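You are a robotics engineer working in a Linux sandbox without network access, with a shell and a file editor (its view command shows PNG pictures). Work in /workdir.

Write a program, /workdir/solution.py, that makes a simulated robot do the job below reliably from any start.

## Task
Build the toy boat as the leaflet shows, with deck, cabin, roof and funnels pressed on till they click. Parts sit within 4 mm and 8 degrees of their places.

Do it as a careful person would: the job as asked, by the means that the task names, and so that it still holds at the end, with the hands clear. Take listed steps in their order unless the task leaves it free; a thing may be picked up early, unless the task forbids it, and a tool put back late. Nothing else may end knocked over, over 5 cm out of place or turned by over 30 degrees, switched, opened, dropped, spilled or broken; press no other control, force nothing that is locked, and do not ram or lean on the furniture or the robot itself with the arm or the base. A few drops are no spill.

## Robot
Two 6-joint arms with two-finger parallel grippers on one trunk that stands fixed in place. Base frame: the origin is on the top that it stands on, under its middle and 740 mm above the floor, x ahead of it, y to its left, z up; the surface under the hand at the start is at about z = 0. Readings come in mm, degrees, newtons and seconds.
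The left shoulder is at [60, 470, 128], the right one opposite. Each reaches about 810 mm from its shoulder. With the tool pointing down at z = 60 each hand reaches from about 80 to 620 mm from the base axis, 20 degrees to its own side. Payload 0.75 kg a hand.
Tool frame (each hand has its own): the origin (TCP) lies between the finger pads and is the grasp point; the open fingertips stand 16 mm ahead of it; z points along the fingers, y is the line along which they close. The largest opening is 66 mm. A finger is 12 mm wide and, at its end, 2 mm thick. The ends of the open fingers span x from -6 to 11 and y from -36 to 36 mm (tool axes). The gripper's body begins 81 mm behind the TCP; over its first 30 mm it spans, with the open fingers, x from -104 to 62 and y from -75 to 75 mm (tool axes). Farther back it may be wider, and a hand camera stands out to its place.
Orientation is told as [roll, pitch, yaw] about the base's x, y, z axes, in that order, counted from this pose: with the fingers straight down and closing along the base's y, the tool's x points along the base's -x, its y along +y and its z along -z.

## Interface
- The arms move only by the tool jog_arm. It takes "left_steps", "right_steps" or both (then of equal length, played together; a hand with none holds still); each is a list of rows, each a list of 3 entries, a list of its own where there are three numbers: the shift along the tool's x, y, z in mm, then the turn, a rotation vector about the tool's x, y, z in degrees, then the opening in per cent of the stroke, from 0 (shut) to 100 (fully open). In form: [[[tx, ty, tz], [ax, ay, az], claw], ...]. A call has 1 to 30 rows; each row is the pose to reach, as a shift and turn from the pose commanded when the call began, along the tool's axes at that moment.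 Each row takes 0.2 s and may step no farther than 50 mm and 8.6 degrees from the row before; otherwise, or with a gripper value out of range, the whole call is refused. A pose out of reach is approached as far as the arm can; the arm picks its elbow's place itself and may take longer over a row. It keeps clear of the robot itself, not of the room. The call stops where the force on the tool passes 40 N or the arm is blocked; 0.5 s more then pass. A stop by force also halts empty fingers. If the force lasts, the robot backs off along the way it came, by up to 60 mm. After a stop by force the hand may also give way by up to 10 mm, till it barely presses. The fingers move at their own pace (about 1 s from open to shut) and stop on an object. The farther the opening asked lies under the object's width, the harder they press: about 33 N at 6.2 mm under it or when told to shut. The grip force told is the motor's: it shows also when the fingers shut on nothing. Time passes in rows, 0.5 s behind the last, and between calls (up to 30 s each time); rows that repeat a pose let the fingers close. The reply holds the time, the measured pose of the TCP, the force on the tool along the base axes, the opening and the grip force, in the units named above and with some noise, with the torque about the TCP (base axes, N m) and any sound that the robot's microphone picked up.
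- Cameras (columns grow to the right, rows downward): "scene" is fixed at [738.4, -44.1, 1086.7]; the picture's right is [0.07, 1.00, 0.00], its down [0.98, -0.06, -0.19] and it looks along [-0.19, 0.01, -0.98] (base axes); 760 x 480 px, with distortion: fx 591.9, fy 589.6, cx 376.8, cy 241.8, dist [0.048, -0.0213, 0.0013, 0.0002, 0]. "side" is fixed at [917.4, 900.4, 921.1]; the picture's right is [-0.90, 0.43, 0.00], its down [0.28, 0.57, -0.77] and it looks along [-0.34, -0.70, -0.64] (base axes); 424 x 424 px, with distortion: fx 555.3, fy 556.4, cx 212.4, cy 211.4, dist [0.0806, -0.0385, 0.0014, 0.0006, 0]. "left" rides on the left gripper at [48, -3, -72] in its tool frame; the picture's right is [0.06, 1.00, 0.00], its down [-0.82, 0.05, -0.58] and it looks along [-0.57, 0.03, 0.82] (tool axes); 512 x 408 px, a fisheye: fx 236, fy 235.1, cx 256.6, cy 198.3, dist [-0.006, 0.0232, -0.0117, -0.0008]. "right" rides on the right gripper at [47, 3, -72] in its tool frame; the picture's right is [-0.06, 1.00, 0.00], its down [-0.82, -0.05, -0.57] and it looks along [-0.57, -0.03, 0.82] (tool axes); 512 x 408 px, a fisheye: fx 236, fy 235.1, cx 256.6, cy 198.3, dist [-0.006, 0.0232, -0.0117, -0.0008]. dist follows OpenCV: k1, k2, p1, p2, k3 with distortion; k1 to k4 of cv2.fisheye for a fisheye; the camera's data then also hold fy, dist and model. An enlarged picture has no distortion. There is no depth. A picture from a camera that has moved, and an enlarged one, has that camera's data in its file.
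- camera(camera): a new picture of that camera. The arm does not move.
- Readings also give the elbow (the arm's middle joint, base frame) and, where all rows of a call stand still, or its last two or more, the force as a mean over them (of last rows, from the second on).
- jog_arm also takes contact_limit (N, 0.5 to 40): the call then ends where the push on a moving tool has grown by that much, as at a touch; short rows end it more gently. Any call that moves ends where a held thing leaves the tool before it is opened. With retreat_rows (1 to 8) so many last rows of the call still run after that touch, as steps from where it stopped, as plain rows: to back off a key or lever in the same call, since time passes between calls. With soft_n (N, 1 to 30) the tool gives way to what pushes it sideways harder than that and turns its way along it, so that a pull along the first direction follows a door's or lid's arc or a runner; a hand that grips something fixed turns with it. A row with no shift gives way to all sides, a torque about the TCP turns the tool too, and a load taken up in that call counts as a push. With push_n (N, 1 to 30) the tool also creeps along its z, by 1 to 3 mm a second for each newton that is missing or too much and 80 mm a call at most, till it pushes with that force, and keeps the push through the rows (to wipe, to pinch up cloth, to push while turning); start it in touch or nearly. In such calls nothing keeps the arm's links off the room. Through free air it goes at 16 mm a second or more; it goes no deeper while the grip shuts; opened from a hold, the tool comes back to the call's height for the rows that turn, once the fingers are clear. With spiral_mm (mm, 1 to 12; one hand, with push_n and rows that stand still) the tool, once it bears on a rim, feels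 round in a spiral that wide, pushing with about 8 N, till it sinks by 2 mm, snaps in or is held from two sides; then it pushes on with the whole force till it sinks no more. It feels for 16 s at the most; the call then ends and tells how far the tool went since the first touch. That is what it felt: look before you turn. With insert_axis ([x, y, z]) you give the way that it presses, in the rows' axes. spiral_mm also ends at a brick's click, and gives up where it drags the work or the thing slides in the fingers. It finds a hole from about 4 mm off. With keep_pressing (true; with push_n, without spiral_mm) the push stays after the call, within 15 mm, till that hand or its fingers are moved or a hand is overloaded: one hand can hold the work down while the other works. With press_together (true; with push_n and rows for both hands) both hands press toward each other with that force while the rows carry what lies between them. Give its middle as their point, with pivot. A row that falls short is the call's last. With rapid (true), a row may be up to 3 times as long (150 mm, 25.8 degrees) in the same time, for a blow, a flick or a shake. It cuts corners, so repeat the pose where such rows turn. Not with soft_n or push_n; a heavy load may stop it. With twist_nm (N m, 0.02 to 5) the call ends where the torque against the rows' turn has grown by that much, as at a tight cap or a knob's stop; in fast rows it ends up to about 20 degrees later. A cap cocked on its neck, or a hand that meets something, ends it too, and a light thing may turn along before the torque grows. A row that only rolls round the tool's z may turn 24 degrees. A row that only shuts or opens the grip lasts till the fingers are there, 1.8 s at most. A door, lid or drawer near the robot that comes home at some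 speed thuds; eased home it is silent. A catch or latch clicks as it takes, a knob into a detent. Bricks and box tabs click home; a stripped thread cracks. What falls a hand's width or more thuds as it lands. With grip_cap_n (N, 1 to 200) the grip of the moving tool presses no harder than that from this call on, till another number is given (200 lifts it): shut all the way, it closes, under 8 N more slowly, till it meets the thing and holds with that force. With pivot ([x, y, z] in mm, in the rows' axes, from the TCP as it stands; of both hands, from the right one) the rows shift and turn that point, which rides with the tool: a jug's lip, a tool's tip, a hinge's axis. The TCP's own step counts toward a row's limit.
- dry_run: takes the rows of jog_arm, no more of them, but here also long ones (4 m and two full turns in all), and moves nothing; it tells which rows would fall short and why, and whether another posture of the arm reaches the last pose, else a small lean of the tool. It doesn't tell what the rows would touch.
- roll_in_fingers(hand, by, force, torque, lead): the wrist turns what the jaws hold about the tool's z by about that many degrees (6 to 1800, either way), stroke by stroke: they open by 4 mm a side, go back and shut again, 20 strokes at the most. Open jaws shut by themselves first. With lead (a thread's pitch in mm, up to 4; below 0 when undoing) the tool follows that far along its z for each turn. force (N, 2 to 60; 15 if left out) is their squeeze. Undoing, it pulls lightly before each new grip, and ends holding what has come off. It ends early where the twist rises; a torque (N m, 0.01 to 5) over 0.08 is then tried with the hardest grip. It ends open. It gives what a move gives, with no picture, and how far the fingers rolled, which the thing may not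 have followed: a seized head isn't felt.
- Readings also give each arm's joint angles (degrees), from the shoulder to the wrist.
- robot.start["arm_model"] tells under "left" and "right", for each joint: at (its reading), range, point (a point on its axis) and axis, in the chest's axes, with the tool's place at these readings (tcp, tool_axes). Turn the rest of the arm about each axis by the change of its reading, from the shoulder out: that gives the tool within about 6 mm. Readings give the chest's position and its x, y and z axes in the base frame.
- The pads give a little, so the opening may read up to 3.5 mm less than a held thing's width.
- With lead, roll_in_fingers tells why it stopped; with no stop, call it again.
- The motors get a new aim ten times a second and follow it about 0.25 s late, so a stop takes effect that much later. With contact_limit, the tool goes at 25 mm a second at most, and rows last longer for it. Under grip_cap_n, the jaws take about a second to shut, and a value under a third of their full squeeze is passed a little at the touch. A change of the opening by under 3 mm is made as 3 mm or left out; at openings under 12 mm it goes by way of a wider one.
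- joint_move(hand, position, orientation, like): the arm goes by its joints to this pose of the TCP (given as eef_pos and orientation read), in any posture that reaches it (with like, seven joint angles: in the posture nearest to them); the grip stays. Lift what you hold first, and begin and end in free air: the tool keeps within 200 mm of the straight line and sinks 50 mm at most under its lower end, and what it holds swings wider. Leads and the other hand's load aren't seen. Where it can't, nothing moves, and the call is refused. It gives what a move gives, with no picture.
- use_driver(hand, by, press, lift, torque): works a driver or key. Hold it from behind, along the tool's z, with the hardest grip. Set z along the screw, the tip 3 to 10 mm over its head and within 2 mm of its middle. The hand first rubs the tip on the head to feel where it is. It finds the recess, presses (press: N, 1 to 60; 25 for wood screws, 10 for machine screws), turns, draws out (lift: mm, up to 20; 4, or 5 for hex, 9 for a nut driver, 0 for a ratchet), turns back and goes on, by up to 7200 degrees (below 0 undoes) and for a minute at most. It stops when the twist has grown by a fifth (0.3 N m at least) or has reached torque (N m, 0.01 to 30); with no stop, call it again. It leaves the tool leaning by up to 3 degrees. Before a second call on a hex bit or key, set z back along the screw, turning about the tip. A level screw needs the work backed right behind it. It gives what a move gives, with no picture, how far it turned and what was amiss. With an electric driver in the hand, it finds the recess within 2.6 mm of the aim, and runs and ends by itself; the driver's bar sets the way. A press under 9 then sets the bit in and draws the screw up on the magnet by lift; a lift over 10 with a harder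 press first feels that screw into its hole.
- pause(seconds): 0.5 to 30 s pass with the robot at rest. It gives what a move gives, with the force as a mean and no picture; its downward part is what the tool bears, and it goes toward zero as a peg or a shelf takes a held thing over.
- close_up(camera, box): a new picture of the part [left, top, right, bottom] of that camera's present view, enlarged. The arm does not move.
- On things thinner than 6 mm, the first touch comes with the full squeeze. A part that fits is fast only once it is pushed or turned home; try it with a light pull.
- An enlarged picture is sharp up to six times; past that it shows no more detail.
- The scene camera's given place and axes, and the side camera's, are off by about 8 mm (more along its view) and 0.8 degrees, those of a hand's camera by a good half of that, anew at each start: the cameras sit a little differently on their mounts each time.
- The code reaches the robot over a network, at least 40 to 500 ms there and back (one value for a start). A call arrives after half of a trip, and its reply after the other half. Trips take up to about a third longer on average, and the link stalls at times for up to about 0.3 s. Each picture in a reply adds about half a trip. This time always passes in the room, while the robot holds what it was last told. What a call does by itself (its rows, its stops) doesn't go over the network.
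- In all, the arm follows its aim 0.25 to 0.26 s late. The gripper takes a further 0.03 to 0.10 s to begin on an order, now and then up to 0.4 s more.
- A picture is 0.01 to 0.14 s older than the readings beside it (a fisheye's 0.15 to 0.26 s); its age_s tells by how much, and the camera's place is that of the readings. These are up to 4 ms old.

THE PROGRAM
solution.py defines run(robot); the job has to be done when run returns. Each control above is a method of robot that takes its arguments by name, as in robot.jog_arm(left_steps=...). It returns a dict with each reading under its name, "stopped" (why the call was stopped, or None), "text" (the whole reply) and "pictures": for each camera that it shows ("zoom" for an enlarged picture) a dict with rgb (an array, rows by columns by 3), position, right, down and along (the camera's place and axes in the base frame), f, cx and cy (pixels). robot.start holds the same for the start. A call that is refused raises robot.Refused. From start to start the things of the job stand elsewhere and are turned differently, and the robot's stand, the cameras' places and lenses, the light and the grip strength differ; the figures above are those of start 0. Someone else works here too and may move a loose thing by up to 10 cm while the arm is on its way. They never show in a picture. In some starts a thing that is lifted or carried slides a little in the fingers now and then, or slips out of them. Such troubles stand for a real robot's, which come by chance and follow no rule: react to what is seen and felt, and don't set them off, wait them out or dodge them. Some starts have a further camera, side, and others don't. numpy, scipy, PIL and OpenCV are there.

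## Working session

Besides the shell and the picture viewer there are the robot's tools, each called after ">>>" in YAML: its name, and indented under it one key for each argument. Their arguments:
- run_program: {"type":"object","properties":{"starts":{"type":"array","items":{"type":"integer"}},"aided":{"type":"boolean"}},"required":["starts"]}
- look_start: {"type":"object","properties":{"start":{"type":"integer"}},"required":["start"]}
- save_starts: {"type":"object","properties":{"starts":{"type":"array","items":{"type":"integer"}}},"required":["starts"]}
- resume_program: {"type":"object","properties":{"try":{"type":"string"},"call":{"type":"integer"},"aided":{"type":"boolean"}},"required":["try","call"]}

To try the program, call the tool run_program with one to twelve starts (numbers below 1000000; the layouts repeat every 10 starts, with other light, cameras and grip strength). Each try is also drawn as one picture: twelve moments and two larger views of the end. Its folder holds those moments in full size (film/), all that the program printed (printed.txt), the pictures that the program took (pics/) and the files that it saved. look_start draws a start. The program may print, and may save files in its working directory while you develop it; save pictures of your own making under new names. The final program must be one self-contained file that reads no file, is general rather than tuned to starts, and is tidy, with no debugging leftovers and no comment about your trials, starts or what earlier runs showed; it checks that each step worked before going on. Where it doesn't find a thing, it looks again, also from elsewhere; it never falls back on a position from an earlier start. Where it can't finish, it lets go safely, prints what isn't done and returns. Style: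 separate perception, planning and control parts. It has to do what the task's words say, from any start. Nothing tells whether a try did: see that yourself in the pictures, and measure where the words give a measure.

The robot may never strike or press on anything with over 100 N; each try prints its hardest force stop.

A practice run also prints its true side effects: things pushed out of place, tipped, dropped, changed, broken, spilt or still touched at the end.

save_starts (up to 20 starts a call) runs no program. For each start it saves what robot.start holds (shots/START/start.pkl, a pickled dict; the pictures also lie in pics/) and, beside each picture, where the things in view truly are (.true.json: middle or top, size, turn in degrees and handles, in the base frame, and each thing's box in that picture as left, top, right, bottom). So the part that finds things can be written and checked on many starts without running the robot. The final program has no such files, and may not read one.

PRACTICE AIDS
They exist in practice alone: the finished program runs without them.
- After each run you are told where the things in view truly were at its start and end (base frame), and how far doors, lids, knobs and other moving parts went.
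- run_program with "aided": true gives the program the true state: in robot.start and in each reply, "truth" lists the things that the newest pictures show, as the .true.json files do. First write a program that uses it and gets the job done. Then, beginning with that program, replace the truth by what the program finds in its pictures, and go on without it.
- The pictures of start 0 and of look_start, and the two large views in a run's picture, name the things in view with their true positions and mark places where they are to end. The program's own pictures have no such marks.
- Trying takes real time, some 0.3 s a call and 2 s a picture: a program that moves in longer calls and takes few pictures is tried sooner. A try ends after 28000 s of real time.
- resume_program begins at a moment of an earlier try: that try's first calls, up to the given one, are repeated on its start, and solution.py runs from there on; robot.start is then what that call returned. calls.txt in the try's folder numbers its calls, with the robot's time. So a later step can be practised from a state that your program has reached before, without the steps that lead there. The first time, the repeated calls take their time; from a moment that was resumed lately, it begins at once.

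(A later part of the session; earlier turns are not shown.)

>>> run_program:
  starts: [52,46,50,47]
  aided: true

```text
start 52: the program ran to its end; ended at 2837 s after 1471 calls; force stops 0; side effects: boat mast is still touched; picture: runs/032_start52/film.png
truly, at the start (base frame, mm): boat hull middle [480.0, -78.0, 20.0], turned 77.0 degrees; ballast weight middle [605.0, -308.0, 15.0], turned 175.0 degrees; ballast weight middle [609.0, -258.0, 15.0], turned 175.0 degrees; paddle wheel axle middle [488.0, -268.0, 31.0], turned 175.0 degrees; boat mast middle [418.0, 259.0, 51.0], turned 88.0 degrees; toy captain middle [473.0, 257.0, 25.0], turned 88.0 degrees; orange lifebuoy middle [536.0, 248.0, 9.0], turned 88.0 degrees; white lifebuoy middle [600.0, 246.0, 9.0], turned 88.0 degrees; boat deck middle [508.0, -377.0, 22.0], turned 175.0 degrees; boat cabin middle [590.0, 139.0, 24.0], turned 88.0 degrees; cabin roof middle [510.0, 141.0, 15.0], turned 88.0 degrees; boat funnel middle [414.0, 119.0, 22.0], turned 88.0 degrees; boat funnel middle [416.0, 177.0, 22.0], turned 88.0 degrees; small red t-shirt middle [204.0, -254.0, 11.0], its own corners (two of the hem, then the upper outer ends) [[95.0, -281.0, 12.0], [95.0, -207.0, 8.0], [174.0, -188.0, 9.0], [176.0, -319.0, 11.0]], the middle of its top edge [92.0, -259.0, 8.0], 27% lying open; boat leaflet middle [193.0, 76.0, 133.0], turned 99.0 degrees; deck parts tray middle [518.0, -326.0, 7.0], turned 85.0 degrees
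truly, at the end (base frame, mm): boat hull middle [395.0, -26.0, 20.0], turned 123.0 degrees; ballast weight middle [432.0, -83.0, 16.0], turned 123.0 degrees; ballast weight middle [379.0, -1.0, 16.0], turned 123.0 degrees; paddle wheel axle middle [413.0, -55.0, 29.0], turned -147.0 degrees; boat mast middle [336.0, 548.0, 194.0], turned 117.0 degrees; toy captain middle [372.0, 9.0, 66.0], turned 124.0 degrees; orange lifebuoy middle [440.0, -93.0, 50.0], turned -166.0 degrees; white lifebuoy middle [439.0, -94.0, 60.0], turned 109.0 degrees; boat deck middle [395.0, -26.0, 54.0], turned 123.0 degrees; boat cabin middle [405.0, -43.0, 65.0], turned 123.0 degrees; cabin roof middle [405.0, -43.0, 91.0], turned 123.0 degrees; boat funnel middle [395.0, -26.0, 108.0], turned -70.0 degrees; boat funnel middle [416.0, -60.0, 108.0], turned 100.0 degrees; deck parts tray middle [518.0, -326.0, 7.0], turned 85.0 degrees; small red t-shirt middle [204.0, -254.0, 11.0], its own corners (two of the hem, then the upper outer ends) [[95.0, -281.0, 12.0], [95.0, -207.0, 8.0], [174.0, -188.0, 9.0], [176.0, -319.0, 11.0]], the middle of its top edge [92.0, -259.0, 8.0], 27% lying open; cabin parts tray middle [506.0, 187.0, 9.0], turned 88.0 degrees
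155 Trouble: the aft weight has slipped
243 Trouble: the fore weight has slipped
331 Trouble: the axle has slipped
385 Trouble: the deck has slipped
440 Trouble: the cabin has slipped
447 Trouble: no arm can take the cabin to the boat where it stands
523 Trouble: the roof has slipped
529 Trouble: no arm can take the roof to the boat where it stands
539 Trouble: the roof is not where it was
552 Trouble: the roof is not where it was
572 Trouble: the roof is not where it was
592 Trouble: the roof is not where it was
612 Trouble: the roof is not where it was
671 Trouble: the aft funnel has slipped
734 Trouble: the fore funnel has slipped
847 Trouble: the orange buoy has slipped
905 Trouble: the white buoy has slipped
961 Trouble: the captain has slipped
1020 Trouble: the captain is turned otherwise than was thought
1076 Trouble: the mast has slipped
1158 Trouble: the mast does not go in
1211 Trouble: the mast does not go in
1216 Trouble: there is no place for the mast
1280 Trouble: the mast does not go in
1336 Trouble: the mast does not go in
1341 Trouble: there is no place for the mast
1409 Trouble: the mast does not go in
1467 Trouble: the mast does not go in
1470 Trouble: there is no place for the mast
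1470 Trouble: there is no place for the mast
1470 Trouble: there is no place for the mast
1470 Not on the boat: mast
1471 t 2835.8 real 2680 cpu 234

start 46: the program ran to its end; ended at 2476 s after 1441 calls; force stops 0; side effects: none; picture: runs/032_start46/film.png
truly, at the start (base frame, mm): boat hull middle [463.0, -84.0, 20.0], turned 120.0 degrees; ballast weight middle [596.0, -336.0, 15.0], turned 172.0 degrees; ballast weight middle [603.0, -286.0, 15.0], turned 172.0 degrees; paddle wheel axle middle [481.0, -291.0, 31.0], turned 172.0 degrees; boat mast middle [424.0, 268.0, 51.0], turned 94.0 degrees; toy captain middle [478.0, 272.0, 25.0], turned 94.0 degrees; orange lifebuoy middle [542.0, 268.0, 9.0], turned 94.0 degrees; white lifebuoy middle [606.0, 272.0, 9.0], turned 94.0 degrees; boat deck middle [496.0, -401.0, 22.0], turned 172.0 degrees; boat cabin middle [606.0, 165.0, 24.0], turned 94.0 degrees; cabin roof middle [526.0, 160.0, 15.0], turned 94.0 degrees; boat funnel middle [433.0, 129.0, 22.0], turned 94.0 degrees; boat funnel middle [429.0, 187.0, 22.0], turned 94.0 degrees; boat leaflet middle [190.0, 73.0, 133.0], turned 83.0 degrees; small red t-shirt middle [204.0, -254.0, 11.0], its own corners (two of the hem, then the upper outer ends) [[95.0, -281.0, 12.0], [95.0, -207.0, 8.0], [174.0, -188.0, 9.0], [176.0, -319.0, 11.0]], the middle of its top edge [92.0, -259.0, 8.0], 27% lying open; deck parts tray middle [508.0, -350.0, 7.0], turned 82.0 degrees
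truly, at the end (base frame, mm): boat hull middle [399.0, -35.0, 20.0], turned 127.0 degrees; ballast weight middle [440.0, -90.0, 16.0], turned -53.0 degrees; ballast weight middle [381.0, -11.0, 16.0], turned -53.0 degrees; paddle wheel axle middle [419.0, -63.0, 29.0], turned -143.0 degrees; boat mast middle [486.0, 121.0, 14.0], turned 118.0 degrees; toy captain middle [374.0, -2.0, 66.0], turned 127.0 degrees; orange lifebuoy middle [448.0, -99.0, 50.0], turned 73.0 degrees; white lifebuoy middle [448.0, -100.0, 60.0], turned 63.0 degrees; boat deck middle [399.0, -35.0, 54.0], turned 126.0 degrees; boat cabin middle [411.0, -51.0, 65.0], turned 127.0 degrees; cabin roof middle [411.0, -51.0, 91.0], turned -53.0 degrees; boat funnel middle [423.0, -67.0, 108.0], turned 93.0 degrees; boat funnel middle [399.0, -35.0, 108.0], turned 93.0 degrees; deck parts tray middle [508.0, -350.0, 7.0], turned 82.0 degrees; small red t-shirt middle [204.0, -254.0, 11.0], its own corners (two of the hem, then the upper outer ends) [[95.0, -281.0, 12.0], [95.0, -207.0, 8.0], [174.0, -188.0, 9.0], [176.0, -319.0, 11.0]], the middle of its top edge [92.0, -259.0, 8.0], 27% lying open; cabin parts tray middle [518.0, 204.0, 9.0], turned 94.0 degrees
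178 Trouble: the aft weight has slipped
298 Trouble: the fore weight has slipped
372 Trouble: the axle has slipped
439 Trouble: the deck has slipped
498 Trouble: the cabin has slipped
562 Trouble: the roof has slipped
568 Trouble: no arm can take the roof to the boat where it stands
680 Trouble: the aft funnel has slipped
755 Trouble: the fore funnel has slipped
833 Trouble: the orange buoy has slipped
906 Trouble: the white buoy has slipped
960 Trouble: the captain has slipped
1021 Trouble: the captain is turned otherwise than was thought
1078 Trouble: the mast has slipped
1149 Trouble: the mast does not go in
1202 Trouble: the mast does not go in
1207 Trouble: there is no place for the mast
1252 Trouble: the mast does not go in
1308 Trouble: the mast does not go in
1313 Trouble: there is no place for the mast
1365 Trouble: the mast does not go in
1435 Trouble: the mast does not go in
1438 Trouble: the left arm was stopped in row 4 (left hand): the held thing left the tool
1440 Not on the boat: mast
1441 t 2476.2 real 2522 cpu 270

start 50: the program ran to its end; ended at 1561 s after 922 calls; force stops 1, the hardest at 43 N; side effects: none; picture: runs/032_start50/film.png
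truly, at the start (base frame, mm): boat hull middle [494.0, -88.0, 20.0], turned 85.0 degrees; ballast weight middle [594.0, -323.0, 15.0], turned 175.0 degrees; ballast weight middle [598.0, -274.0, 15.0], turned 175.0 degrees; paddle wheel axle middle [477.0, -285.0, 31.0], turned 175.0 degrees; boat mast middle [412.0, 262.0, 51.0], turned 97.0 degrees; toy captain middle [467.0, 268.0, 25.0], turned 97.0 degrees; orange lifebuoy middle [530.0, 268.0, 9.0], turned 97.0 degrees; white lifebuoy middle [594.0, 275.0, 9.0], turned 97.0 degrees; boat deck middle [498.0, -394.0, 22.0], turned 175.0 degrees; boat cabin middle [599.0, 168.0, 24.0], turned 97.0 degrees; cabin roof middle [520.0, 159.0, 15.0], turned 97.0 degrees; boat funnel middle [429.0, 123.0, 22.0], turned 97.0 degrees; boat funnel middle [422.0, 180.0, 22.0], turned 97.0 degrees; boat leaflet middle [196.0, 156.0, 133.0], turned 87.0 degrees; cabin parts tray middle [510.0, 203.0, 9.0], turned 97.0 degrees; small red t-shirt middle [204.0, -254.0, 11.0], its own corners (two of the hem, then the upper outer ends) [[95.0, -281.0, 12.0], [95.0, -207.0, 8.0], [174.0, -188.0, 9.0], [176.0, -319.0, 11.0]], the middle of its top edge [92.0, -259.0, 8.0], 27% lying open
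truly, at the end (base frame, mm): boat hull middle [392.0, -29.0, 20.0], turned 126.0 degrees; ballast weight middle [374.0, -5.0, 16.0], turned -54.0 degrees; ballast weight middle [432.0, -84.0, 16.0], turned 127.0 degrees; paddle wheel axle middle [412.0, -58.0, 29.0], turned -144.0 degrees; boat mast middle [348.0, 31.0, 92.0], turned 122.0 degrees; toy captain middle [368.0, 5.0, 66.0], turned 126.0 degrees; orange lifebuoy middle [441.0, -95.0, 50.0], turned 125.0 degrees; white lifebuoy middle [440.0, -94.0, 60.0], turned 111.0 degrees; boat deck middle [392.0, -29.0, 54.0], turned 126.0 degrees; boat cabin middle [404.0, -45.0, 65.0], turned 126.0 degrees; cabin roof middle [404.0, -45.0, 91.0], turned 126.0 degrees; boat funnel middle [416.0, -62.0, 108.0], turned 25.0 degrees; boat funnel middle [392.0, -29.0, 108.0], turned -11.0 degrees; deck parts tray middle [507.0, -342.0, 7.0], turned 85.0 degrees; small red t-shirt middle [204.0, -254.0, 11.0], its own corners (two of the hem, then the upper outer ends) [[95.0, -281.0, 12.0], [95.0, -207.0, 8.0], [174.0, -188.0, 9.0], [176.0, -319.0, 11.0]], the middle of its top edge [92.0, -259.0, 8.0], 27% lying open; cabin parts tray middle [510.0, 203.0, 9.0], turned 97.0 degrees
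151 Trouble: the right arm was stopped in row 6 (right hand): the held thing left the tool
224 Trouble: the fore weight has slipped
323 Trouble: the right arm was stopped in row 6 (right hand): the held thing left the tool
443 Trouble: the aft funnel has slipped
550 Trouble: the fore funnel has slipped
704 Trouble: the captain has slipped
766 Trouble: the captain is turned otherwise than was thought
817 Trouble: the mast has slipped
842 Trouble: the left arm was stopped in row 5 (left hand): the force on the tool passed its limit at 43 N (the readings ar
866 Trouble: the mast does not sit right
921 The boat is built.
922 t 1539.8 real 1476 cpu 182

start 47: the program ran to its end; ended at 2208 s after 1182 calls; force stops 0; side effects: boat mast is still touched; picture: runs/032_start47/film.png
truly, at the start (base frame, mm): boat hull middle [477.0, -72.0, 20.0], turned 101.0 degrees; ballast weight middle [600.0, -336.0, 15.0], turned 176.0 degrees; ballast weight middle [604.0, -286.0, 15.0], turned 176.0 degrees; paddle wheel axle middle [483.0, -298.0, 31.0], turned 176.0 degrees; boat mast middle [409.0, 257.0, 51.0], turned 92.0 degrees; toy captain middle [464.0, 259.0, 25.0], turned 92.0 degrees; orange lifebuoy middle [527.0, 253.0, 9.0], turned 92.0 degrees; white lifebuoy middle [591.0, 256.0, 9.0], turned 92.0 degrees; boat deck middle [504.0, -407.0, 22.0], turned 176.0 degrees; boat cabin middle [588.0, 149.0, 24.0], turned 92.0 degrees; cabin roof middle [508.0, 146.0, 15.0], turned 92.0 degrees; boat funnel middle [414.0, 117.0, 22.0], turned 92.0 degrees; boat funnel middle [412.0, 175.0, 22.0], turned 92.0 degrees; boat leaflet middle [186.0, 145.0, 133.0], turned 81.0 degrees; small red t-shirt middle [204.0, -254.0, 11.0], its own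 corners (two of the hem, then the upper outer ends) [[95.0, -281.0, 12.0], [95.0, -207.0, 8.0], [174.0, -188.0, 9.0], [176.0, -319.0, 11.0]], the middle of its top edge [92.0, -259.0, 8.0], 27% lying open; cabin parts tray middle [502.0, 190.0, 9.0], turned 92.0 degrees
truly, at the end (base frame, mm): boat hull middle [395.0, -25.0, 20.0], turned 124.0 degrees; ballast weight middle [434.0, -82.0, 16.0], turned -56.0 degrees; ballast weight middle [379.0, -1.0, 16.0], turned -56.0 degrees; paddle wheel axle middle [415.0, -54.0, 29.0], turned -146.0 degrees; boat mast middle [341.0, 545.0, 193.0], turned -104.0 degrees; toy captain middle [372.0, 9.0, 66.0], turned 124.0 degrees; orange lifebuoy middle [440.0, -91.0, 50.0], turned 154.0 degrees; white lifebuoy middle [440.0, -92.0, 60.0], turned 94.0 degrees; boat deck middle [395.0, -25.0, 54.0], turned 124.0 degrees; boat cabin middle [406.0, -42.0, 65.0], turned 124.0 degrees; cabin roof middle [406.0, -42.0, 91.0], turned 124.0 degrees; boat funnel middle [395.0, -25.0, 108.0], turned -158.0 degrees; boat funnel middle [417.0, -59.0, 108.0], turned 19.0 degrees; deck parts tray middle [513.0, -355.0, 7.0], turned 86.0 degrees; small red t-shirt middle [204.0, -254.0, 11.0], its own corners (two of the hem, then the upper outer ends) [[95.0, -281.0, 12.0], [95.0, -207.0, 8.0], [174.0, -188.0, 9.0], [176.0, -319.0, 11.0]], the middle of its top edge [92.0, -259.0, 8.0], 27% lying open; cabin parts tray middle [502.0, 190.0, 9.0], turned 92.0 degrees
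151 Trouble: the aft weight has slipped
232 Trouble: the fore weight has slipped
441 Trouble: the aft funnel has slipped
519 Trouble: the fore funnel has slipped
692 Trouble: the captain has slipped
797 Trouble: the mast has slipped
871 Trouble: the mast does not go in
929 Trouble: the mast does not go in
942 Trouble: the mast is not where it was
1008 Trouble: the mast does not go in
1067 Trouble: the mast does not go in
1072 Trouble: there is no place for the mast
1125 Trouble: the mast does not go in
1178 Trouble: the mast does not go in
1181 Trouble: there is no place for the mast
1181 Trouble: there is no place for the mast
1181 Trouble: there is no place for the mast
1181 Not on the boat: mast
1182 t 2206.8 real 2212 cpu 192
```

```bash
cd /workdir; for r in 47 52; do echo == $r; awk '/@@ drop .* mast/{f=1} f' runs/032_start$r/log.txt | grep -v "scene\|side \|checkpoint" | head -36 | cut -c1-170; done
```

```text
== 47
@@ drop 795 mast tipping [374.7 276.6  80.2] lean 44
## 797 Trouble: the mast has slipped
-- take 807 fallen mast [437.8 240.7  13. ] left t-20 h-30 cost0 open32
     see 809 left fallen mast m0.80 c0.90 s0.92 [1.8 0.1 0.1] [ 0.   6.7 -0.9]
     see 811 left fallen mast m0.83 c0.90 s0.92 [-0.2  0.  -0.6] [-0.   0.2  0. ]
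     see 813 left fallen mast m0.81 c0.83 s0.93 [-0.  -0.2  0.5] [ 0.   0.1 -0.1]
     trim True 0 calls 0s [ 1.3 -0.9  1.1] -> [ 1.3 -0.9  1.1] [-0.  -0.4  0. ] sag [-0.01, -1.34, -0.45, -0.17, 0.08, 0.05]
   held 17.5
     see 820 left mast m0.84 c0.67 s0.88 [-4.8  0.7 -0.7] [ 0.9  2.9 -0. ]
     see 820 left hull m0.75 c0.45 s0.23 [-0.7  0.2  0.4] [ 0.4  0.3 -0.4]
     see 820 left deck m0.93 c0.99 s0.10 [ 0.  -0.2 -0.1] [ 0.1  0.1 -0.3]
     see 822 left mast m0.77 c0.58 s0.91 [-0.8  0.2 -0.2] [ 0.  0. -0.]
     see 822 left hull m0.68 c0.46 s0.22 [-0.  -0.   0.1] [ 0.3  0.5 -0.1]
     see 822 left deck m0.72 c0.70 s0.39 [ 1.1 -0.9  0.2] [-0.   0.3  0.1]
     trim True 1 calls 2s [ 0.9  1.8 -1.8] -> [ 0.  -0.  -0.7] [-0.5 -0.6  0.5] sag [-0.01, -1.45, -0.32, -0.13, 0.04, 0.03]
   823 hover mast [ 0.1  0.5 20.2] [ 0.9  0.4 -0.4] F [-0.8  0.5  2.3] w 17.5
   824 dip mast [-0.7 -0.8 14. ] [ 0.5  0.9 -0.8] F [-1.6  0.5  3.5] w 17.5
   825 down mast [ 0.2 -0.5 13.8] [ 0.4 -0.3 -0.2] F [ 0.3 -1.  10.3] w 17.5
     see 828 left mast m0.77 c0.57 s0.92 [-0.3 -0.1 -0. ] [-0.   0.1  0. ]
     see 828 left hull m0.69 c0.44 s0.22 [-0.4  0.3  0.1] [ 0.3  0.2 -0.1]
     see 828 left deck m0.76 c0.77 s0.37 [ 1.1 -1.   0.2] [-0.1  0.1  0.1]
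     trim True 2 calls 11s [1.1 1.2 0.3] -> [-0.1 -0.2 -0.8] [-0.2 -0.7  0.1] sag [-0.01, -1.42, -0.32, -0.1, 0.04, 0.04]
   830 hover mast [ 0.6  0.9 20.3] [ 0.6  0.5 -0.1] F [-0.1  1.4  0.4] w 17.5
   831 dip mast [-0.2 -0.2 13.9] [ 0.3  1.  -0.3] F [-1.4  1.   4. ] w 17.5
   832 down mast [ 0.1  0.1 13.8] [ 0.3 -0.2 -0.1] F [ 1.2 -0.5  9.7] w 17.5
     see 835 left mast m0.78 c0.58 s0.92 [-0.1 -0.1 -0. ] [-0.1  0.1  0. ]
     see 835 left hull m0.69 c0.45 s0.22 [-0.9  0.7  0.2] [0.2 0.2 0. ]
     see 835 left deck m0.76 c0.77 s0.37 [ 1.2 -1.   0.3] [-0.2  0.   0.1]
     trim True 3 calls 4s [1.5 1.7 0.3] -> [ 0.4 -0.4 -0.8] [-0.3  0.5  0.2] sag [-0.01, -1.4, -0.32, -0.06, 0.04, 0.06]
   838 hover mast [ 0.2  1.2 20.3] [ 0.7 -0.7 -0.2] F [ 0.2 -1.1  2.8] w 17.5
   839 dip mast [-0.6  0.3 14.1] [ 0.2 -0.4 -0.4] F [-1.8  1.5  4.3] w 17.5
   840 down mast [-0.2  0.9 13.9] [ 0.4 -0.5 -0.2] F [ 1.8 -0.4  8.7] w 17.5
     see 843 left mast m0.78 c0.58 s0.91 [-0.  -0.1 -0. ] [-0.1  0.1  0. ]
     see 843 left hull m0.69 c0.44 s0.21 [-0.2  0.2 -0.1] [0. 0. 0.]
     see 843 left deck m0.75 c0.78 s0.37 [ 1.  -0.8  0.3] [-0.3  0.   0.1]
     trim True 1 calls 6s [ 0.8  0.8 -0.4] -> [ 0.  -0.1 -1.7] [ 0.1 -0.3  0.2] sag [-0.01, -1.4, -0.32, -0.02, 0.05, 0.07]
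== 52
@@ drop 1074 mast straight [404.1 215.5  42.9] lean 0
## 1076 Trouble: the mast has slipped
-- take 1086 fallen mast [424.9 197.5  13. ] left t-9 h-41 cost0 open32
     see 1088 left fallen mast m0.87 c0.93 s0.92 [ 0.9  1.1 -1.6] [ 0.  -0.3 -0.3]
     see 1090 left fallen mast m0.87 c0.91 s0.92 [-0.1 -0.1  0.3] [ 0.  -0.1  0. ]
     see 1092 left fallen mast m0.88 c0.86 s0.93 [-0.1 -0.3  0.1] [ 0.   0.1 -0. ]
     trim True 1 calls 2s [-1.2  0.5 -1.6] -> [-0.1 -0.5 -0.9] [ 0.2 -0.1  0. ] sag [-0.01, -1.15, -0.49, -0.0, 0.11, -0.03]
   held 17.5
     see 1100 left mast m0.86 c0.78 s0.83 [-0.2 -0.2 -0.4] [-0.1  0.   0. ]
     see 1100 left hull m0.78 c0.54 s0.14 [ 0.4  1.7 -1.6] [ 0.4 -0.3  0. ]
     see 1100 left deck m0.95 c1.00 s0.03 [-0.1  0.1  0.1] [-0.1  0.3 -0.1]
     see 1102 left mast m0.85 c0.73 s0.83 [-0.9  0.1  0.3] [-0.   0.6 -0. ]
     see 1102 left hull m0.68 c0.45 s0.19 [-0.2  0.   0.2] [-0.   0.2  0.1]
     see 1102 left deck m0.76 c0.72 s0.31 [ 1.  -0.  -0.1] [ 0.4  0.5 -0.2]
     trim False 5 calls 21s [ 1.  -0.6 -2.7] -> [ 0.2 -0.6 -0.1] [-0.3 -1.1  0.3] sag [-0.01, -1.18, -0.5, 0.04, 0.11, -0.04]
   1107 hover mast [-0.1  1.1 19.6] [ 0.7  0.9 -0.3] F [0.3 0.5 0.1] w 17.5
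   1108 dip mast [ 0.3  0.2 10.9] [ 0.1  1.3 -0.3] F [-1.6  1.2  1.4] w 17.5
   1109 down mast [-0.4 -1.3  5.5] [ 0.2  0.3 -0.2] F [ 2.3 -1.8  2. ] w 17.5
   1110 down mast [ 0.2 -1.  -0.6] [ 0.2  0.1 -0.5] F [-5.1  2.8  5.8] w 17.5
     see 1111 left mast m0.83 c0.67 s0.69 [-0.6 -0.  -0.2] [0.  0.3 0. ]
     see 1111 left hull m0.66 c0.39 s0.20 [ 3.2 -0.   0.2] [ 1.   0.3 -1.2]
     see 1111 left deck m0.84 c0.84 s0.45 [ 0.2 -0.2  0.2] [ 0.3  0.1 -0.1]
   1111 seen mast [ 4.4 -0.1 -0.6] [0.6 1.  0.8] F [-5.1  2.8  5.8] w 17.5
     see 1114 left mast m0.83 c0.74 s0.83 [0.4 0.  0. ] [ 0.  -0.3 -0. ]
     see 1114 left hull m0.69 c0.39 s0.20 [-0.5 -0.2 -0.1] [-0.4 -0.4  0.5]
     see 1114 left deck m0.79 c0.81 s0.30 [-0.1  0.2  0.3] [-0.6 -0.1 -0.1]
     trim True 2 calls 11s [-0.4  1.3 -0.9] -> [-0.4 -0.1 -0.7] [0.1 0.4 0. ] sag [-0.02, -1.18, -0.5, 0.06, 0.12, -0.02]
   1116 hover mast [ 0.6  0.5 20.2] [ 0.3 -0.6 -0. ] F [ 1.9 -0.6  1.1] w 17.5
   1117 dip mast [ 0.6  0.2 14. ] [-0.2 -0.4  0. ] F [-1.7  1.9  3.1] w 17.5
   1118 down mast [ 1.   0.5 13.8] [ 0.2 -0.5 -0.1] F [ 0.7  0.5 10.4] w 17.5
     see 1121 left mast m0.84 c0.74 s0.83 [-0.4  0.   0.2] [-0.   0.3  0. ]
     see 1121 left hull m0.71 c0.38 s0.18 [-0.5 -0.4 -0.3] [-0.2 -0.2  0.3]
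     see 1121 left deck m0.82 c0.76 s0.30 [0.2 0.1 0.3] [-0.4  0.1 -0.3]
     trim True 1 calls 6s [0.7 0.1 1.5] -> [-0.2  0.1 -0.5] [ 0.2 -0.5  0.2] sag [-0.02, -1.16, -0.5, 0.06, 0.12, -0.01]
   1122 hover mast [ 0.1  0.2 20. ] [ 0.3  0.3 -0.2] F [-1.3  0.6 -1. ] w 17.5
   1123 dip mast [ 0.4 -0.5 14.4] [-0.3  0.4 -0.3] F [-3.8  3.   4.4] w 17.5
```

```bash
cd /workdir && echo == 50;  awk '/@@ drop .* mast/{f=1} f' runs/032_start50/log.txt | grep -v "see [0-9]* scene\|see [0-9]* side \|checkpoint\|^left_\|^right_" | head -44 | cut -c1-170; for r in 47 52 46 50; do grep -E "found|@@" runs/032_start$r/log.txt | awk '/@@/{f=1} f' | sed -E 's/ +/ /g;s/found [0-9]+ //;s/@@ drop/\n@@/' | tr -d '\n' | sed 's/@@/\n/g' | cut -c1-230; done
```

```text
== 50
@@ drop 815 mast tipping [381.5 279.1  78.5] lean 44
## 817 Trouble: the mast has slipped
   found 826 scene fallen mast m0.78 c0.89 [436.2 256.5  13.3] h-18 lean0
-- take 826 fallen mast [436.2 256.5  13.3] left t-30 h-17 cost0 open32
     see 828 left fallen mast m0.72 c0.84 s0.90 [ 0.6 -0.3  2.5] [0.  5.4 0.4]
     see 830 left fallen mast m0.67 c0.77 s0.93 [-0.1  0.1  0.3] [-0.   4.3  0. ]
     see 832 left fallen mast m0.77 c0.84 s0.92 [ 0.8 -0.1 -0.5] [-0.   6.  -0.1]
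     trim True 2 calls 8s [-1.6 -0.5 -0.4] -> [-0.5  0.2 -0.1] [ 0.  -0.3 -0.2] sag [0.0, -1.55, -0.45, 0.09, -0.01, -0.04]
   held 17.4
     see 841 left mast m0.63 c0.55 s0.88 [ 0.1 -1.5 -5.9] [-1.2 15.4  0. ]
     see 841 left mast wide m0.67 c0.58 s0.89 [-3.7 -1.5 -6. ] [-1.1 16.6 -0. ]
     see 841 left hull m0.76 c0.66 s0.24 [ 0.9  0.9 -1. ] [-0.1  0.2  0.2]
     see 841 left deck m0.83 c0.68 s0.13 [ 0.  -0.5 -1.4] [ 1.   0.6 -0. ]
time_s: 1431.9
   ! 842 jog_arm stopped in row 5 (left hand): the force on the tool passed its limit at 43 N (the readings are from after the stop); the commanded pose is now the measur
## 842 Trouble: the left arm was stopped in row 5 (left hand): the force on the tool passed its limit at 43 N (the readings are from after the stop)
     see 851 left mast m0.64 c0.52 s0.87 [-4.4  1.1  1.6] [0.9 5.8 0. ]
     see 851 left mast wide m0.65 c0.51 s0.87 [-5.2  1.1  1.7] [0.9 6.3 0. ]
     see 851 left hull m0.79 c0.45 s0.23 [-0.2  0.9 -0. ] [ 0.1 -0.1 -0.7]
     see 851 left deck m0.91 c0.96 s0.08 [-0.1 -0.1  0.1] [ 0.1  0.4 -0.4]
     see 853 left mast m0.59 c0.48 s0.84 [-5.   0.  -0.3] [-0.1  2.5  0. ]
     see 853 left mast wide m0.59 c0.47 s0.83 [-7.2  0.  -0.4] [-0.1  3.7 -0. ]
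     see 853 left hull m0.64 c0.44 s0.22 [ 0.4 -0.4  0.2] [ 0.3  0.3 -0.1]
     see 853 left hull wide m0.66 c0.48 s0.21 [ 3.4 -1.6  0.1] [ 0.3 -0.2 -1. ]
     see 853 left deck m0.70 c0.65 s0.43 [ 1.5 -1.1  0.1] [ 1.2  0.4 -0.1]
     trim True 4 calls 6s [-0.9 -0.4 -3.8] -> [-0.1  0.2 -1.1] [ 0.1 -1.4  0.2] sag [0.0, -1.52, -0.41, 0.13, 0.05, -0.05]
   857 hover mast [ 0.2  0.3 20.6] [ 0.3  1.2 -0.2] F [ 1.2 -1.1  0.3] w 17.4
   858 dip mast [-0.8 -0.9 12. ] [-0.3  1.8 -0.4] F [-2.3  0.6  1.9] w 17.4
   859 down mast [-0.7 -2.1  5.9] [-0.1  0.6 -0.4] F [ 0.4 -0.2  2.6] w 17.4
   860 down mast [-0.5 -0.8 -2.9] [-0.1  0.4 -0.1] F [-1.5  1.2  1.4] w 17.4
     see 861 left mast m0.60 c0.46 s0.67 [-1.5  0.  -0.1] [ 0.1  0.9 -0. ]
     see 861 left mast wide m0.60 c0.46 s0.67 [-2.1  0.  -0.2] [ 0.1  1.3 -0. ]
     see 861 left hull m0.55 c0.39 s0.25 [ 0.3  1.5 -1.1] [ 0.6  0.3 -1. ]
     see 861 left hull wide m0.54 c0.39 s0.25 [ 0.4  1.6 -1.1] [ 0.6  0.3 -1. ]
     see 861 left deck m0.72 c0.71 s0.52 [ 1.9 -0.7 -0.2] [ 0.8  0.5 -0.6]
   861 seen mast [ 1.6 -0.5 -2.5] [0.  1.3 0.5] F [-1.5  1.2  1.4] w 17.4
     see 865 left hull m0.71 c0.48 s0.18 [-1.9  0.8  0.2] [-0.9 -0.4  0.1]
     see 865 left deck m0.78 c0.63 s0.33 [ 0.4 -0.3  0.4] [-0.1 -0.1  0. ]
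     see 865 left mast m0.26 c0.00 s0.89 [0.9 3.2 0.2] [-1.1 -0.9 -0. ]
     see 865 left mast wide m0.29 c0.00 s0.92 [-4.9  7.3  3.2] [ 1.6 -6.  -0. ]
   865 after mast [ 0.  0. -0.] [0. 0. 0.] F [-1.1  1.2 -3. ] w 32.5
     see 866 left hull m0.71 c0.50 s0.21 [ 1.3 -0.3 -0.7] [-0.5 -0.4 -0.3]
     see 866 left deck m0.82 c0.74 s0.42 [ 0.3 -0.2 -0. ] [0.2 0.2 0.2]
     see 866 left mast m0.28 c0.00 s0.77 [-0.1  4.2  0.5] [-7.9 -1.7  0. ]

 149 aft weight tipping [ 611.4 -337.3 53. ] lean 33 scene aft weight m0.90 c0.76 [ 616.7 -338.1 3.8] h-5 lean4
 230 fore weight tipping [ 614.6 -284.9 50.2] lean 33 scene fallen fore weight m0.90 c0.73 [ 617.7 -312.1 11.9] h75 lean1
 439 aft funnel tipping [398.4 168.7 71.2] lean 46 scene fallen aft funnel m0.85 c0.61 [423.8 184.7 14. ] h23 lean1
 517 fore funnel tipping [406.4 127. 70.1] lean 45 scene fallen fore funnel m0.81 c0.77 [608.8 202. 14.6] h-66 lean1
 690 captain tipping [470.4 271.9 66.8] lean 44 scene fallen captain m0.74 c0.26 [413.3 177.7 12.6] h58 lean0
 795 mast tipping [374.7 276.6 80.2] lean 44 scene fallen mast m0.81 c0.91 [437.8 240.7 13. ] h-30 lean0 scene fallen mast m0.87 c0.95 [462. 213.1 12.6] h-97 lean0

 153 aft weight straight [ 606.5 -309.7 66.6] lean 2 scene aft weight m0.72 c0.80 [ 607.9 -299.7 4.1] h175 lean1
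 241 fore weight straight [ 606.1 -261. 48.7] lean 2 scene fallen fore weight m0.81 c0.82 [ 605.1 -277.2 11.8] h92 lean1
 329 axle straight [ 479.6 -247.2 59.8] lean 0 scene axle m0.84 c0.94 [ 476. -267.5 29.4] h-5 lean1
 383 deck straight [ 492.7 -337.7 33.8] lean 0 scene deck m0.86 c0.85 [ 491.7 -335.8 3.5] h169 lean1
 438 cabin straight [528.9 76.2 42.8] lean 0 scene cabin m0.80 c0.18 [525.2 35.6 -1.4] h61 lean1
 521 roof straight [476.3 118.9 41.7] lean 0 scene roof m0.89 c1.00 [468.5 110.1 3.9] h99 lean0 scene roof m0.90 c1.00 [468.3 109.9 3.9] h99 lean0 scene roof m0.90 c1.00 [467.9 109.9 3.9] h99 lean0 scene roof m0.90 c1.00 [467.3 10
 669 aft funnel straight [413.9 95.5 63.4] lean 1 scene aft funnel m0.86 c0.85 [413.8 93.8 3.9] h81 lean1
 732 fore funnel straight [405.2 69.4 63.4] lean 1 scene fallen fore funnel m0.86 c0.42 [411. 47.2 10.3] h-76 lean1
 845 orange buoy straight [ 371.8 -221. 47.9] lean 1 scene orange buoy m0.91 c0.81 [ 368.3 -220.9 -0. ] h100 lean0
 903 white buoy straight [ 368. -162.5 38.5] lean 0 scene white buoy m0.71 c0.17 [ 369. -162.8 -0. ] h27 lean0
 959 captain straight [455.5 217.7 54.6] lean 1 scene fallen captain m0.78 c0.31 [492.2 206.3 12.7] h-15 lean0
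 1074 mast straight [404.1 215.5 42.9] lean 0 scene fallen mast m0.87 c0.94 [424.9 197.5 13. ] h-41 lean1

 176 aft weight straight [ 588.2 -328. 48. ] lean 1 scene aft weight m0.86 c0.72 [ 587.7 -325.5 3.7] h-2 lean1 side white buoy m0.81 c0.20 [ 330.9 -271.9 0. ] h-71 lean0 side white buoy m0.80 c0.19 [ 331.3 -271.4 0. ] h-71 lean0
 296 fore weight straight [ 601.9 -289.1 49.5] lean 1 scene fore weight m0.90 c0.74 [ 601.6 -287.8 3.8] h172 lean1 side white buoy m0.81 c0.19 [ 331.6 -271.1 0. ] h-71 lean0
 370 axle straight [ 457.8 -208.5 63.9] lean 0 scene axle m0.85 c0.93 [ 459.5 -149.6 25.3] h-2 lean0 side white buoy m0.78 c0.21 [ 331.9 -270.9 0. ] h-71 lean0 side white buoy m0.80 c0.20 [ 332.1 -270.6 0. ] h-71 lean0
 437 deck straight [ 483.5 -358.9 39.2] lean 0 scene deck m0.86 c0.61 [ 481.3 -359. -5.3] h166 lean0 side white buoy m0.80 c0.21 [ 332.3 -270.4 0. ] h-71 lean0
 496 cabin straight [561.2 113.7 40.3] lean 0 scene cabin m0.86 c0.42 [559.2 113.3 8.1] h101 lean3 side white buoy m0.80 c0.20 [ 332.4 -270.2 0. ] h-71 lean0
 560 roof straight [495.4 130.6 43.9] lean 0 scene roof m0.91 c1.00 [487.4 118.6 3.9] h109 lean0 side white buoy m0.80 c0.20 [ 332.5 -270.1 0. ] h-71 lean0 side white buoy m0.81 c0.20 [ 332.5 -270.1 -0. ] h-71 lean0 side white buo
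 678 aft funnel straight [429.8 108.8 44.2] lean 1 scene aft funnel m0.85 c0.85 [428.8 107.2 4. ] h96 lean1 side white buoy m0.80 c0.19 [ 332.7 -269.8 0. ] h-71 lean0 side white buoy m0.78 c0.19 [ 332.7 -269.7 0. ] h-71 lean0
 753 fore funnel straight [426.2 164.6 41.2] lean 1 scene fore funnel m0.87 c0.89 [426.3 162.1 3.9] h89 lean1 side white buoy m0.80 c0.19 [ 332.7 -269.7 0. ] h-71 lean0 side white buoy m0.78 c0.19 [ 332.8 -269.6 0. ] h-71 lean0
 831 orange buoy straight [ 383.9 -166.9 36.5] lean 0 scene orange buoy m0.93 c0.98 [ 384.7 -168. -0.4] h-5 lean0 side white buoy m0.77 c0.18 [ 332.8 -269.6 0. ] h-71 lean0 side white buoy m0.79 c0.20 [ 332.8 -269.6 0. ] h-71 lean
 904 white buoy straight [ 371.3 -220.6 49.4] lean 0 side white buoy m0.79 c0.27 [ 367.8 -223.3 -0. ] h-51 lean0
 958 captain straight [482.2 269.9 53.7] lean 0 scene fallen captain m0.75 c0.31 [514.7 261.3 12.7] h-14 lean0
 1076 mast straight [411.8 226.9 43.2] lean 0 scene fallen mast m0.86 c0.92 [445.8 207. 12.8] h-30 lean1

 222 fore weight tipping [ 611.5 -325.1 55.7] lean 34 scene fore weight m0.87 c0.72 [ 618.3 -325.3 3.9] h-5 lean1 scene deck m0.88 c1.00 [ 501.6 -396.5 3.8] h175 lean0
 441 aft funnel tipping [429. 135.3 68.7] lean 35 scene fallen aft funnel m0.87 c0.73 [452.1 116.1 14.4] h-49 lean1
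 548 fore funnel tipping [413.5 176.8 67. ] lean 45 scene fallen fore funnel m0.87 c0.63 [440.2 193. 14.2] h27 lean1
 702 captain tipping [476.9 283. 64.4] lean 44 scene fallen captain m0.75 c0.23 [425.5 187.9 12.7] h60 lean0
 815 mast tipping [381.5 279.1 78.5] lean 44 scene fallen mast m0.78 c0.89 [436.2 256.5 13.3] h-18 lean0 scene fallen mast m0.85 c0.97 [362.3 111.9 9.1] h85 lean0
```

```bash
cd /workdir; ls; ls src dev runs | head -120; wc -l src/*
```

```text
data
dev
pics
runs
shots
solution.py
src
start0
v
dev:
__pycache__
an1.py
an10.py
an11.py
an12.py
an2.py
an3.py
an4.py
an8.py
an9.py
armerr.py
armerr2.py
chk.py
col1.py
core.py
cp.py
draw.py
e1.py
e2.py
e3.py
e4.py
e5.py
e6.py
e7.py
e8.py
e9.py
exp_base.py
f1.py
f2.py
fit1.py
fric.py
harness.py
kin.py
leaf.py
leafshot.py
mk.py
mont.py
moves.py
plot.py
q1.py
q2.py
q3.py
q4.py
q5.py
q6.py
rect.py
reg.py
res.py
s1.py
shrink.py
sights.py
slide.py
st.py
sub.py
t_berth2.py
t_cand.py
t_conf.py
t_fall.py
t_fing.py
t_mover.py
t_part.py
t_plan.py
t_relay.py
t_scan.py
t_survey.py
t_why.py
tr.py
tune.py
upgrade.py
v1.py
x_close.py
x_drop.py
x_joint.py
x_spiral.py

runs:
002_start5
003_start5
004_start5
005_start4
005_start7
006_start0
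007_start0
008_start0
009_start0
010_start0
011_start3
012_start3
013_start3
014_start3
015_start3
016_start3
017_start0
017_start1
017_start11
017_start16
017_start2
017_start3
017_start4
017_start5
017_start6
017_start7
017_start8
017_start9
018_start20
018_start21
018_start22
018_start24
019_start23
019_start25
019_start26
019_start27
019_start28
019_start29
019_start31
019_start32
020_start25
020_start28
021_start28
   109 src/10_geometry.py
   233 src/20_shape.py
   140 src/30_models.tpl
   325 src/40_fit.py
   151 src/50_world.py
   211 src/52_kit.py
   259 src/55_eyes.py
   260 src/60_plan.py
   190 src/70_arm.py
   191 src/80_build.py
   264 src/90_job.py
   132 src/params.json
  2465 total
```

```bash
cd /workdir; cat src/80_build.py
```

```text
# ======================================================================================
# Control: taking parts and putting them down
# ======================================================================================

TAKING = np.r_[1.3, 1.3, 1.4, np.array([2.5, 2.5, 2.5]) * DEG]
AIMING = np.r_[0.5, 0.5, 2.5, np.array([1.5, 1.5, 0.8]) * DEG]
HOVER, INSERTIONS = 4.0, 7
HARDEST_PRESS = 33.0
CLOSE, WIDE = 14, 80


class Hands:
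    """What an arm does with one part.  Each step is checked, and raises Trouble if it fails."""

    def __init__(self, world, table, eyes):
        self.world, self.table, self.eyes = world, table, eyes

    def travel(self, arm, goal, opening=None):
        solids = hand_solids(max(arm.width, opening or 0))
        if arm.held:
            corners = carry(arm.held.local, arm.held.cloud())
            (x0, y0, z0), (x1, y1, z1) = corners.min(0), corners.max(0)
            solids = np.vstack([solids, [z0, z1] + [x0, x1, y0, y1] * 2])
            self.world.loosen(arm.held, spread(1, 2))
        arm.follow(plan_route(arm.linkage, arm.hand.pose, goal, solids, Clutter(self.table.standing(arm.held))), opening)

    def park(self, arm):
        """Take the hand to its own side, out of the other arm's way and the fixed cameras' view."""
        side = np.sign(arm.linkage.shoulder[1])
        goal = tool_pose((350, 550 * side, 190), 15 * DEG * side, 0)
        if np.linalg.norm(arm.hand.pose[:3, 3] - goal[:3, 3]) > 30:
            self.travel(arm, goal)
        if arm.adrift:
            arm.engage()

    def expect(self, arm, thing, seen):
        """Give up a thing that was not seen in its place, unless the fingers still feel it."""
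        if not seen and thing is not arm.held:
            thing.known = False
            raise Trouble(f"the {thing.name} is not where it was")

    def look_at(self, arm, part):
        self.expect(arm, part, self.eyes.look_at(arm.camera, part))

    def look_at_seat(self, arm, part, margin=CLOSE):
        """Measure the held part and the boat; where the view does not show the boat, take a wider one."""
        seen = any(self.eyes.look_at_seat(arm.camera, part, margin)[1] for margin in sorted({margin, WIDE}))
        self.expect(arm, self.table.hull, seen)

    def look_round(self, arms, thing, place):
        """Search for a thing round a place with the hands' cameras."""
        for arm, tool in lookouts(arms, place, self.table.standing()):
            if not thing.found():
                self.travel(arm, tool, STROKE)
                self.eyes.balance(arm.camera)
                area = np.repeat(place, 2) + (-130, 130, -130, 130)
                self.eyes.seek(arm.camera, self.eyes.tiles(arm.camera, area), thing)
                self.park(arm)

    def take(self, arm, part, stance):
        grasp, planned = stance.grasp, part.pose
        over = carry(part.pose, part.cloud())[:, 2].max() - carry(part.pose @ grasp, PINCH)[2] + 32
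        self.world.loosen(part, resting_spread(part.pose, 2, 2, 0.3, 0.3))
        self.travel(arm, raised(part.pose @ grasp, over), stance.opening)
        self.eyes.balance(arm.camera)
        self.look_at(arm, part)
        for height in (over - 8, 16):
            if np.linalg.norm(twist_between(planned, part.pose)[3:]) > 14 * DEG:
                raise Trouble(f"the {part.name} is turned otherwise than was thought")
            arm.go(raised(part.pose @ grasp, height), 10)
            self.look_at(arm, part)
        arm.go(raised(part.pose @ grasp, 1.0), 4)
        arm.trim(inverse(grasp), part.pose, TAKING)
        arm.ease()
        miss = twist_between(part.pose @ grasp, arm.hand.pose)
        arm.grip(0)
        if not stance.hold.fills(arm.width):
            arm.grip(stance.opening)
            self.expect(arm, part, False)
        if part.home is None:
            part.home = part.pose
        arm.hold = stance.hold
        arm.held = self.world.put(part, arm.hand, inverse(twisted(grasp, miss * (1, 0, 1, 0, 1, 0))), spread(1, 1.5))
        arm.rise(5 if part is self.table.hull else 30)

    def let_go(self, arm, opening):
        part, arm.held = arm.held, None
        self.world.attach(part, None)
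        arm.ease()
        arm.grip(opening)
        arm.rise(25)

    def right(self, arm):
        """From now on, count the fallen part that the arm holds as the standing one."""
        fallen, part = arm.held, arm.held.part
        fallen.known, part.known = False, True
        arm.held = self.world.put(part, arm.hand, fallen.local @ fallen.righted(), spread(1, 2))
        return part

    def set_down(self, arm, goal, stance):
        """Leave the held part at a pose on the table; a fallen one that is set on end stands from then on."""
        part, floor = arm.held, arm.held.lowest(goal)
        self.travel(arm, raised(goal, 8) @ inverse(part.local))
        self.look_at(arm, part)
        arm.go(raised(goal, -1) @ inverse(part.local), 2, push=2)
        if lean_of(goal) > 60 * DEG:
            part = self.right(arm)
        self.let_go(arm, stance.opening)
        frame = upright(np.r_[part.pose[:2, 3], floor - part.foot], heading_of(part.pose))
        self.world.put(part, None, frame, resting_spread(frame, 2, 2))
        self.look_at(arm, part)

    def seat(self, arm, stance):
        """Put the part that the arm holds on its seat, let go, and see that it sits."""
        part, strays = arm.held, []
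        self.travel(arm, raised(part.target(), part.depth + 25) @ inverse(part.local))
        self.look_at_seat(arm, part, WIDE)
        try:
            if not any(self.insert(arm, part, strays) for _ in range(INSERTIONS)):
                raise Trouble(f"the {part.name} does not go in")
        except Trouble:
            if not part.clicked:
                raise
        self.let_go(arm, stance.opening)
        self.world.loosen(self.table.hull, resting_spread(self.table.hull.pose, 1, 0.4, 0.05, 0.05))
        for margin in (CLOSE, 3 * CLOSE):
            self.world.put(part, part.support, inverse(part.support.seat) @ part.seat, spread(1.2, 1.6))
            seen = self.eyes.look_at_seat(arm.camera, part, margin)[0] and (not part.faced or self.eyes.look_at(arm.camera, part))
            self.note("after", part, arm)
            if part.clicked or seen and part.sits():
                return self.table.mark(part, True)
        self.world.attach(part, None)
        part.known = seen
        raise Trouble(f"the {part.name} does not sit right")

    def insert(self, arm, part, strays):
        """Aim the part from just above its seat, lower it and press it.  Returns whether it went home.

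        `strays` gathers how far off its aim the part has come down, and the next aim allows for that.
        """
        aim = -sum(strays, np.zeros(2)) / (len(strays) + 1.5)
        self.hover(arm, part, shift(*aim, part.depth))
        self.note("hover", part, arm)
        arm.dip(part.local, max(part.miss()[2] - part.depth, 0) + 4.5)
        self.note("dip", part, arm)
        strays.append(np.clip(part.miss()[:2] - aim, -2.5, 2.5))
        if self.lower(arm, part) and self.drive_home(arm, part):
            return True
        arm.rise(max(part.depth + HOVER - part.miss()[2], 2))
        return False

    def hover(self, arm, part, mouth):
        """Hold the part where a dip will take it to this pose, told in the frame of its seat."""
        arm.go(raised(part.target() @ mouth, HOVER + 0.5) @ inverse(part.local), 4)
        if arm.adrift:
            arm.engage()
        self.world.loosen(part, spread(0.3, 0.6))
        self.look_at_seat(arm, part)
        arm.trim(part.local, twisted(part.target() @ mouth, HOVER * arm.arc(part.local)[0]), AIMING, 5)

    def lower(self, arm, part):
        """Go on down with a light push, unless the part stands on the rim.  Returns whether it went in."""
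        entered = part.miss()[2] < part.depth - 1.8
        if entered or not part.snug:
            for height in sorted({max(part.depth - 6, 0), 0}, reverse=True):
                arm.go(raised(part.target(), height) @ inverse(part.local), 1.5, push=3)
                self.note("down", part, arm)
                entered = part.miss()[2] < height + 3.5
                if not entered:
                    break
            self.world.loosen(self.table.hull, resting_spread(self.table.hull.pose, 1, 0.4, 0.05, 0.05))
        self.world.loosen(part, spread(0.5, 1.5))
        return entered

    def drive_home(self, arm, part):
        """See that the part is down on its seat, and press it till it clicks if it is made to."""
        self.look_at_seat(arm, part)
        self.note("seen", part, arm)
        miss = part.miss()
        if not part.clicks:
            return miss[2] < 2.2 and np.hypot(*miss[:2]) < 3.5 and np.hypot(*miss[3:5]) < 5 * DEG
        for force in (10, 17, 23, 28) if miss[2] < 2.9 and np.hypot(*miss[:2]) < 3.5 else ():
            if not part.clicked and arm.force[2] < HARDEST_PRESS:
                arm.press(force)
                self.note("press %d" % force, part, arm)
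        return part.clicked

    def note(self, *what):
        pass
```

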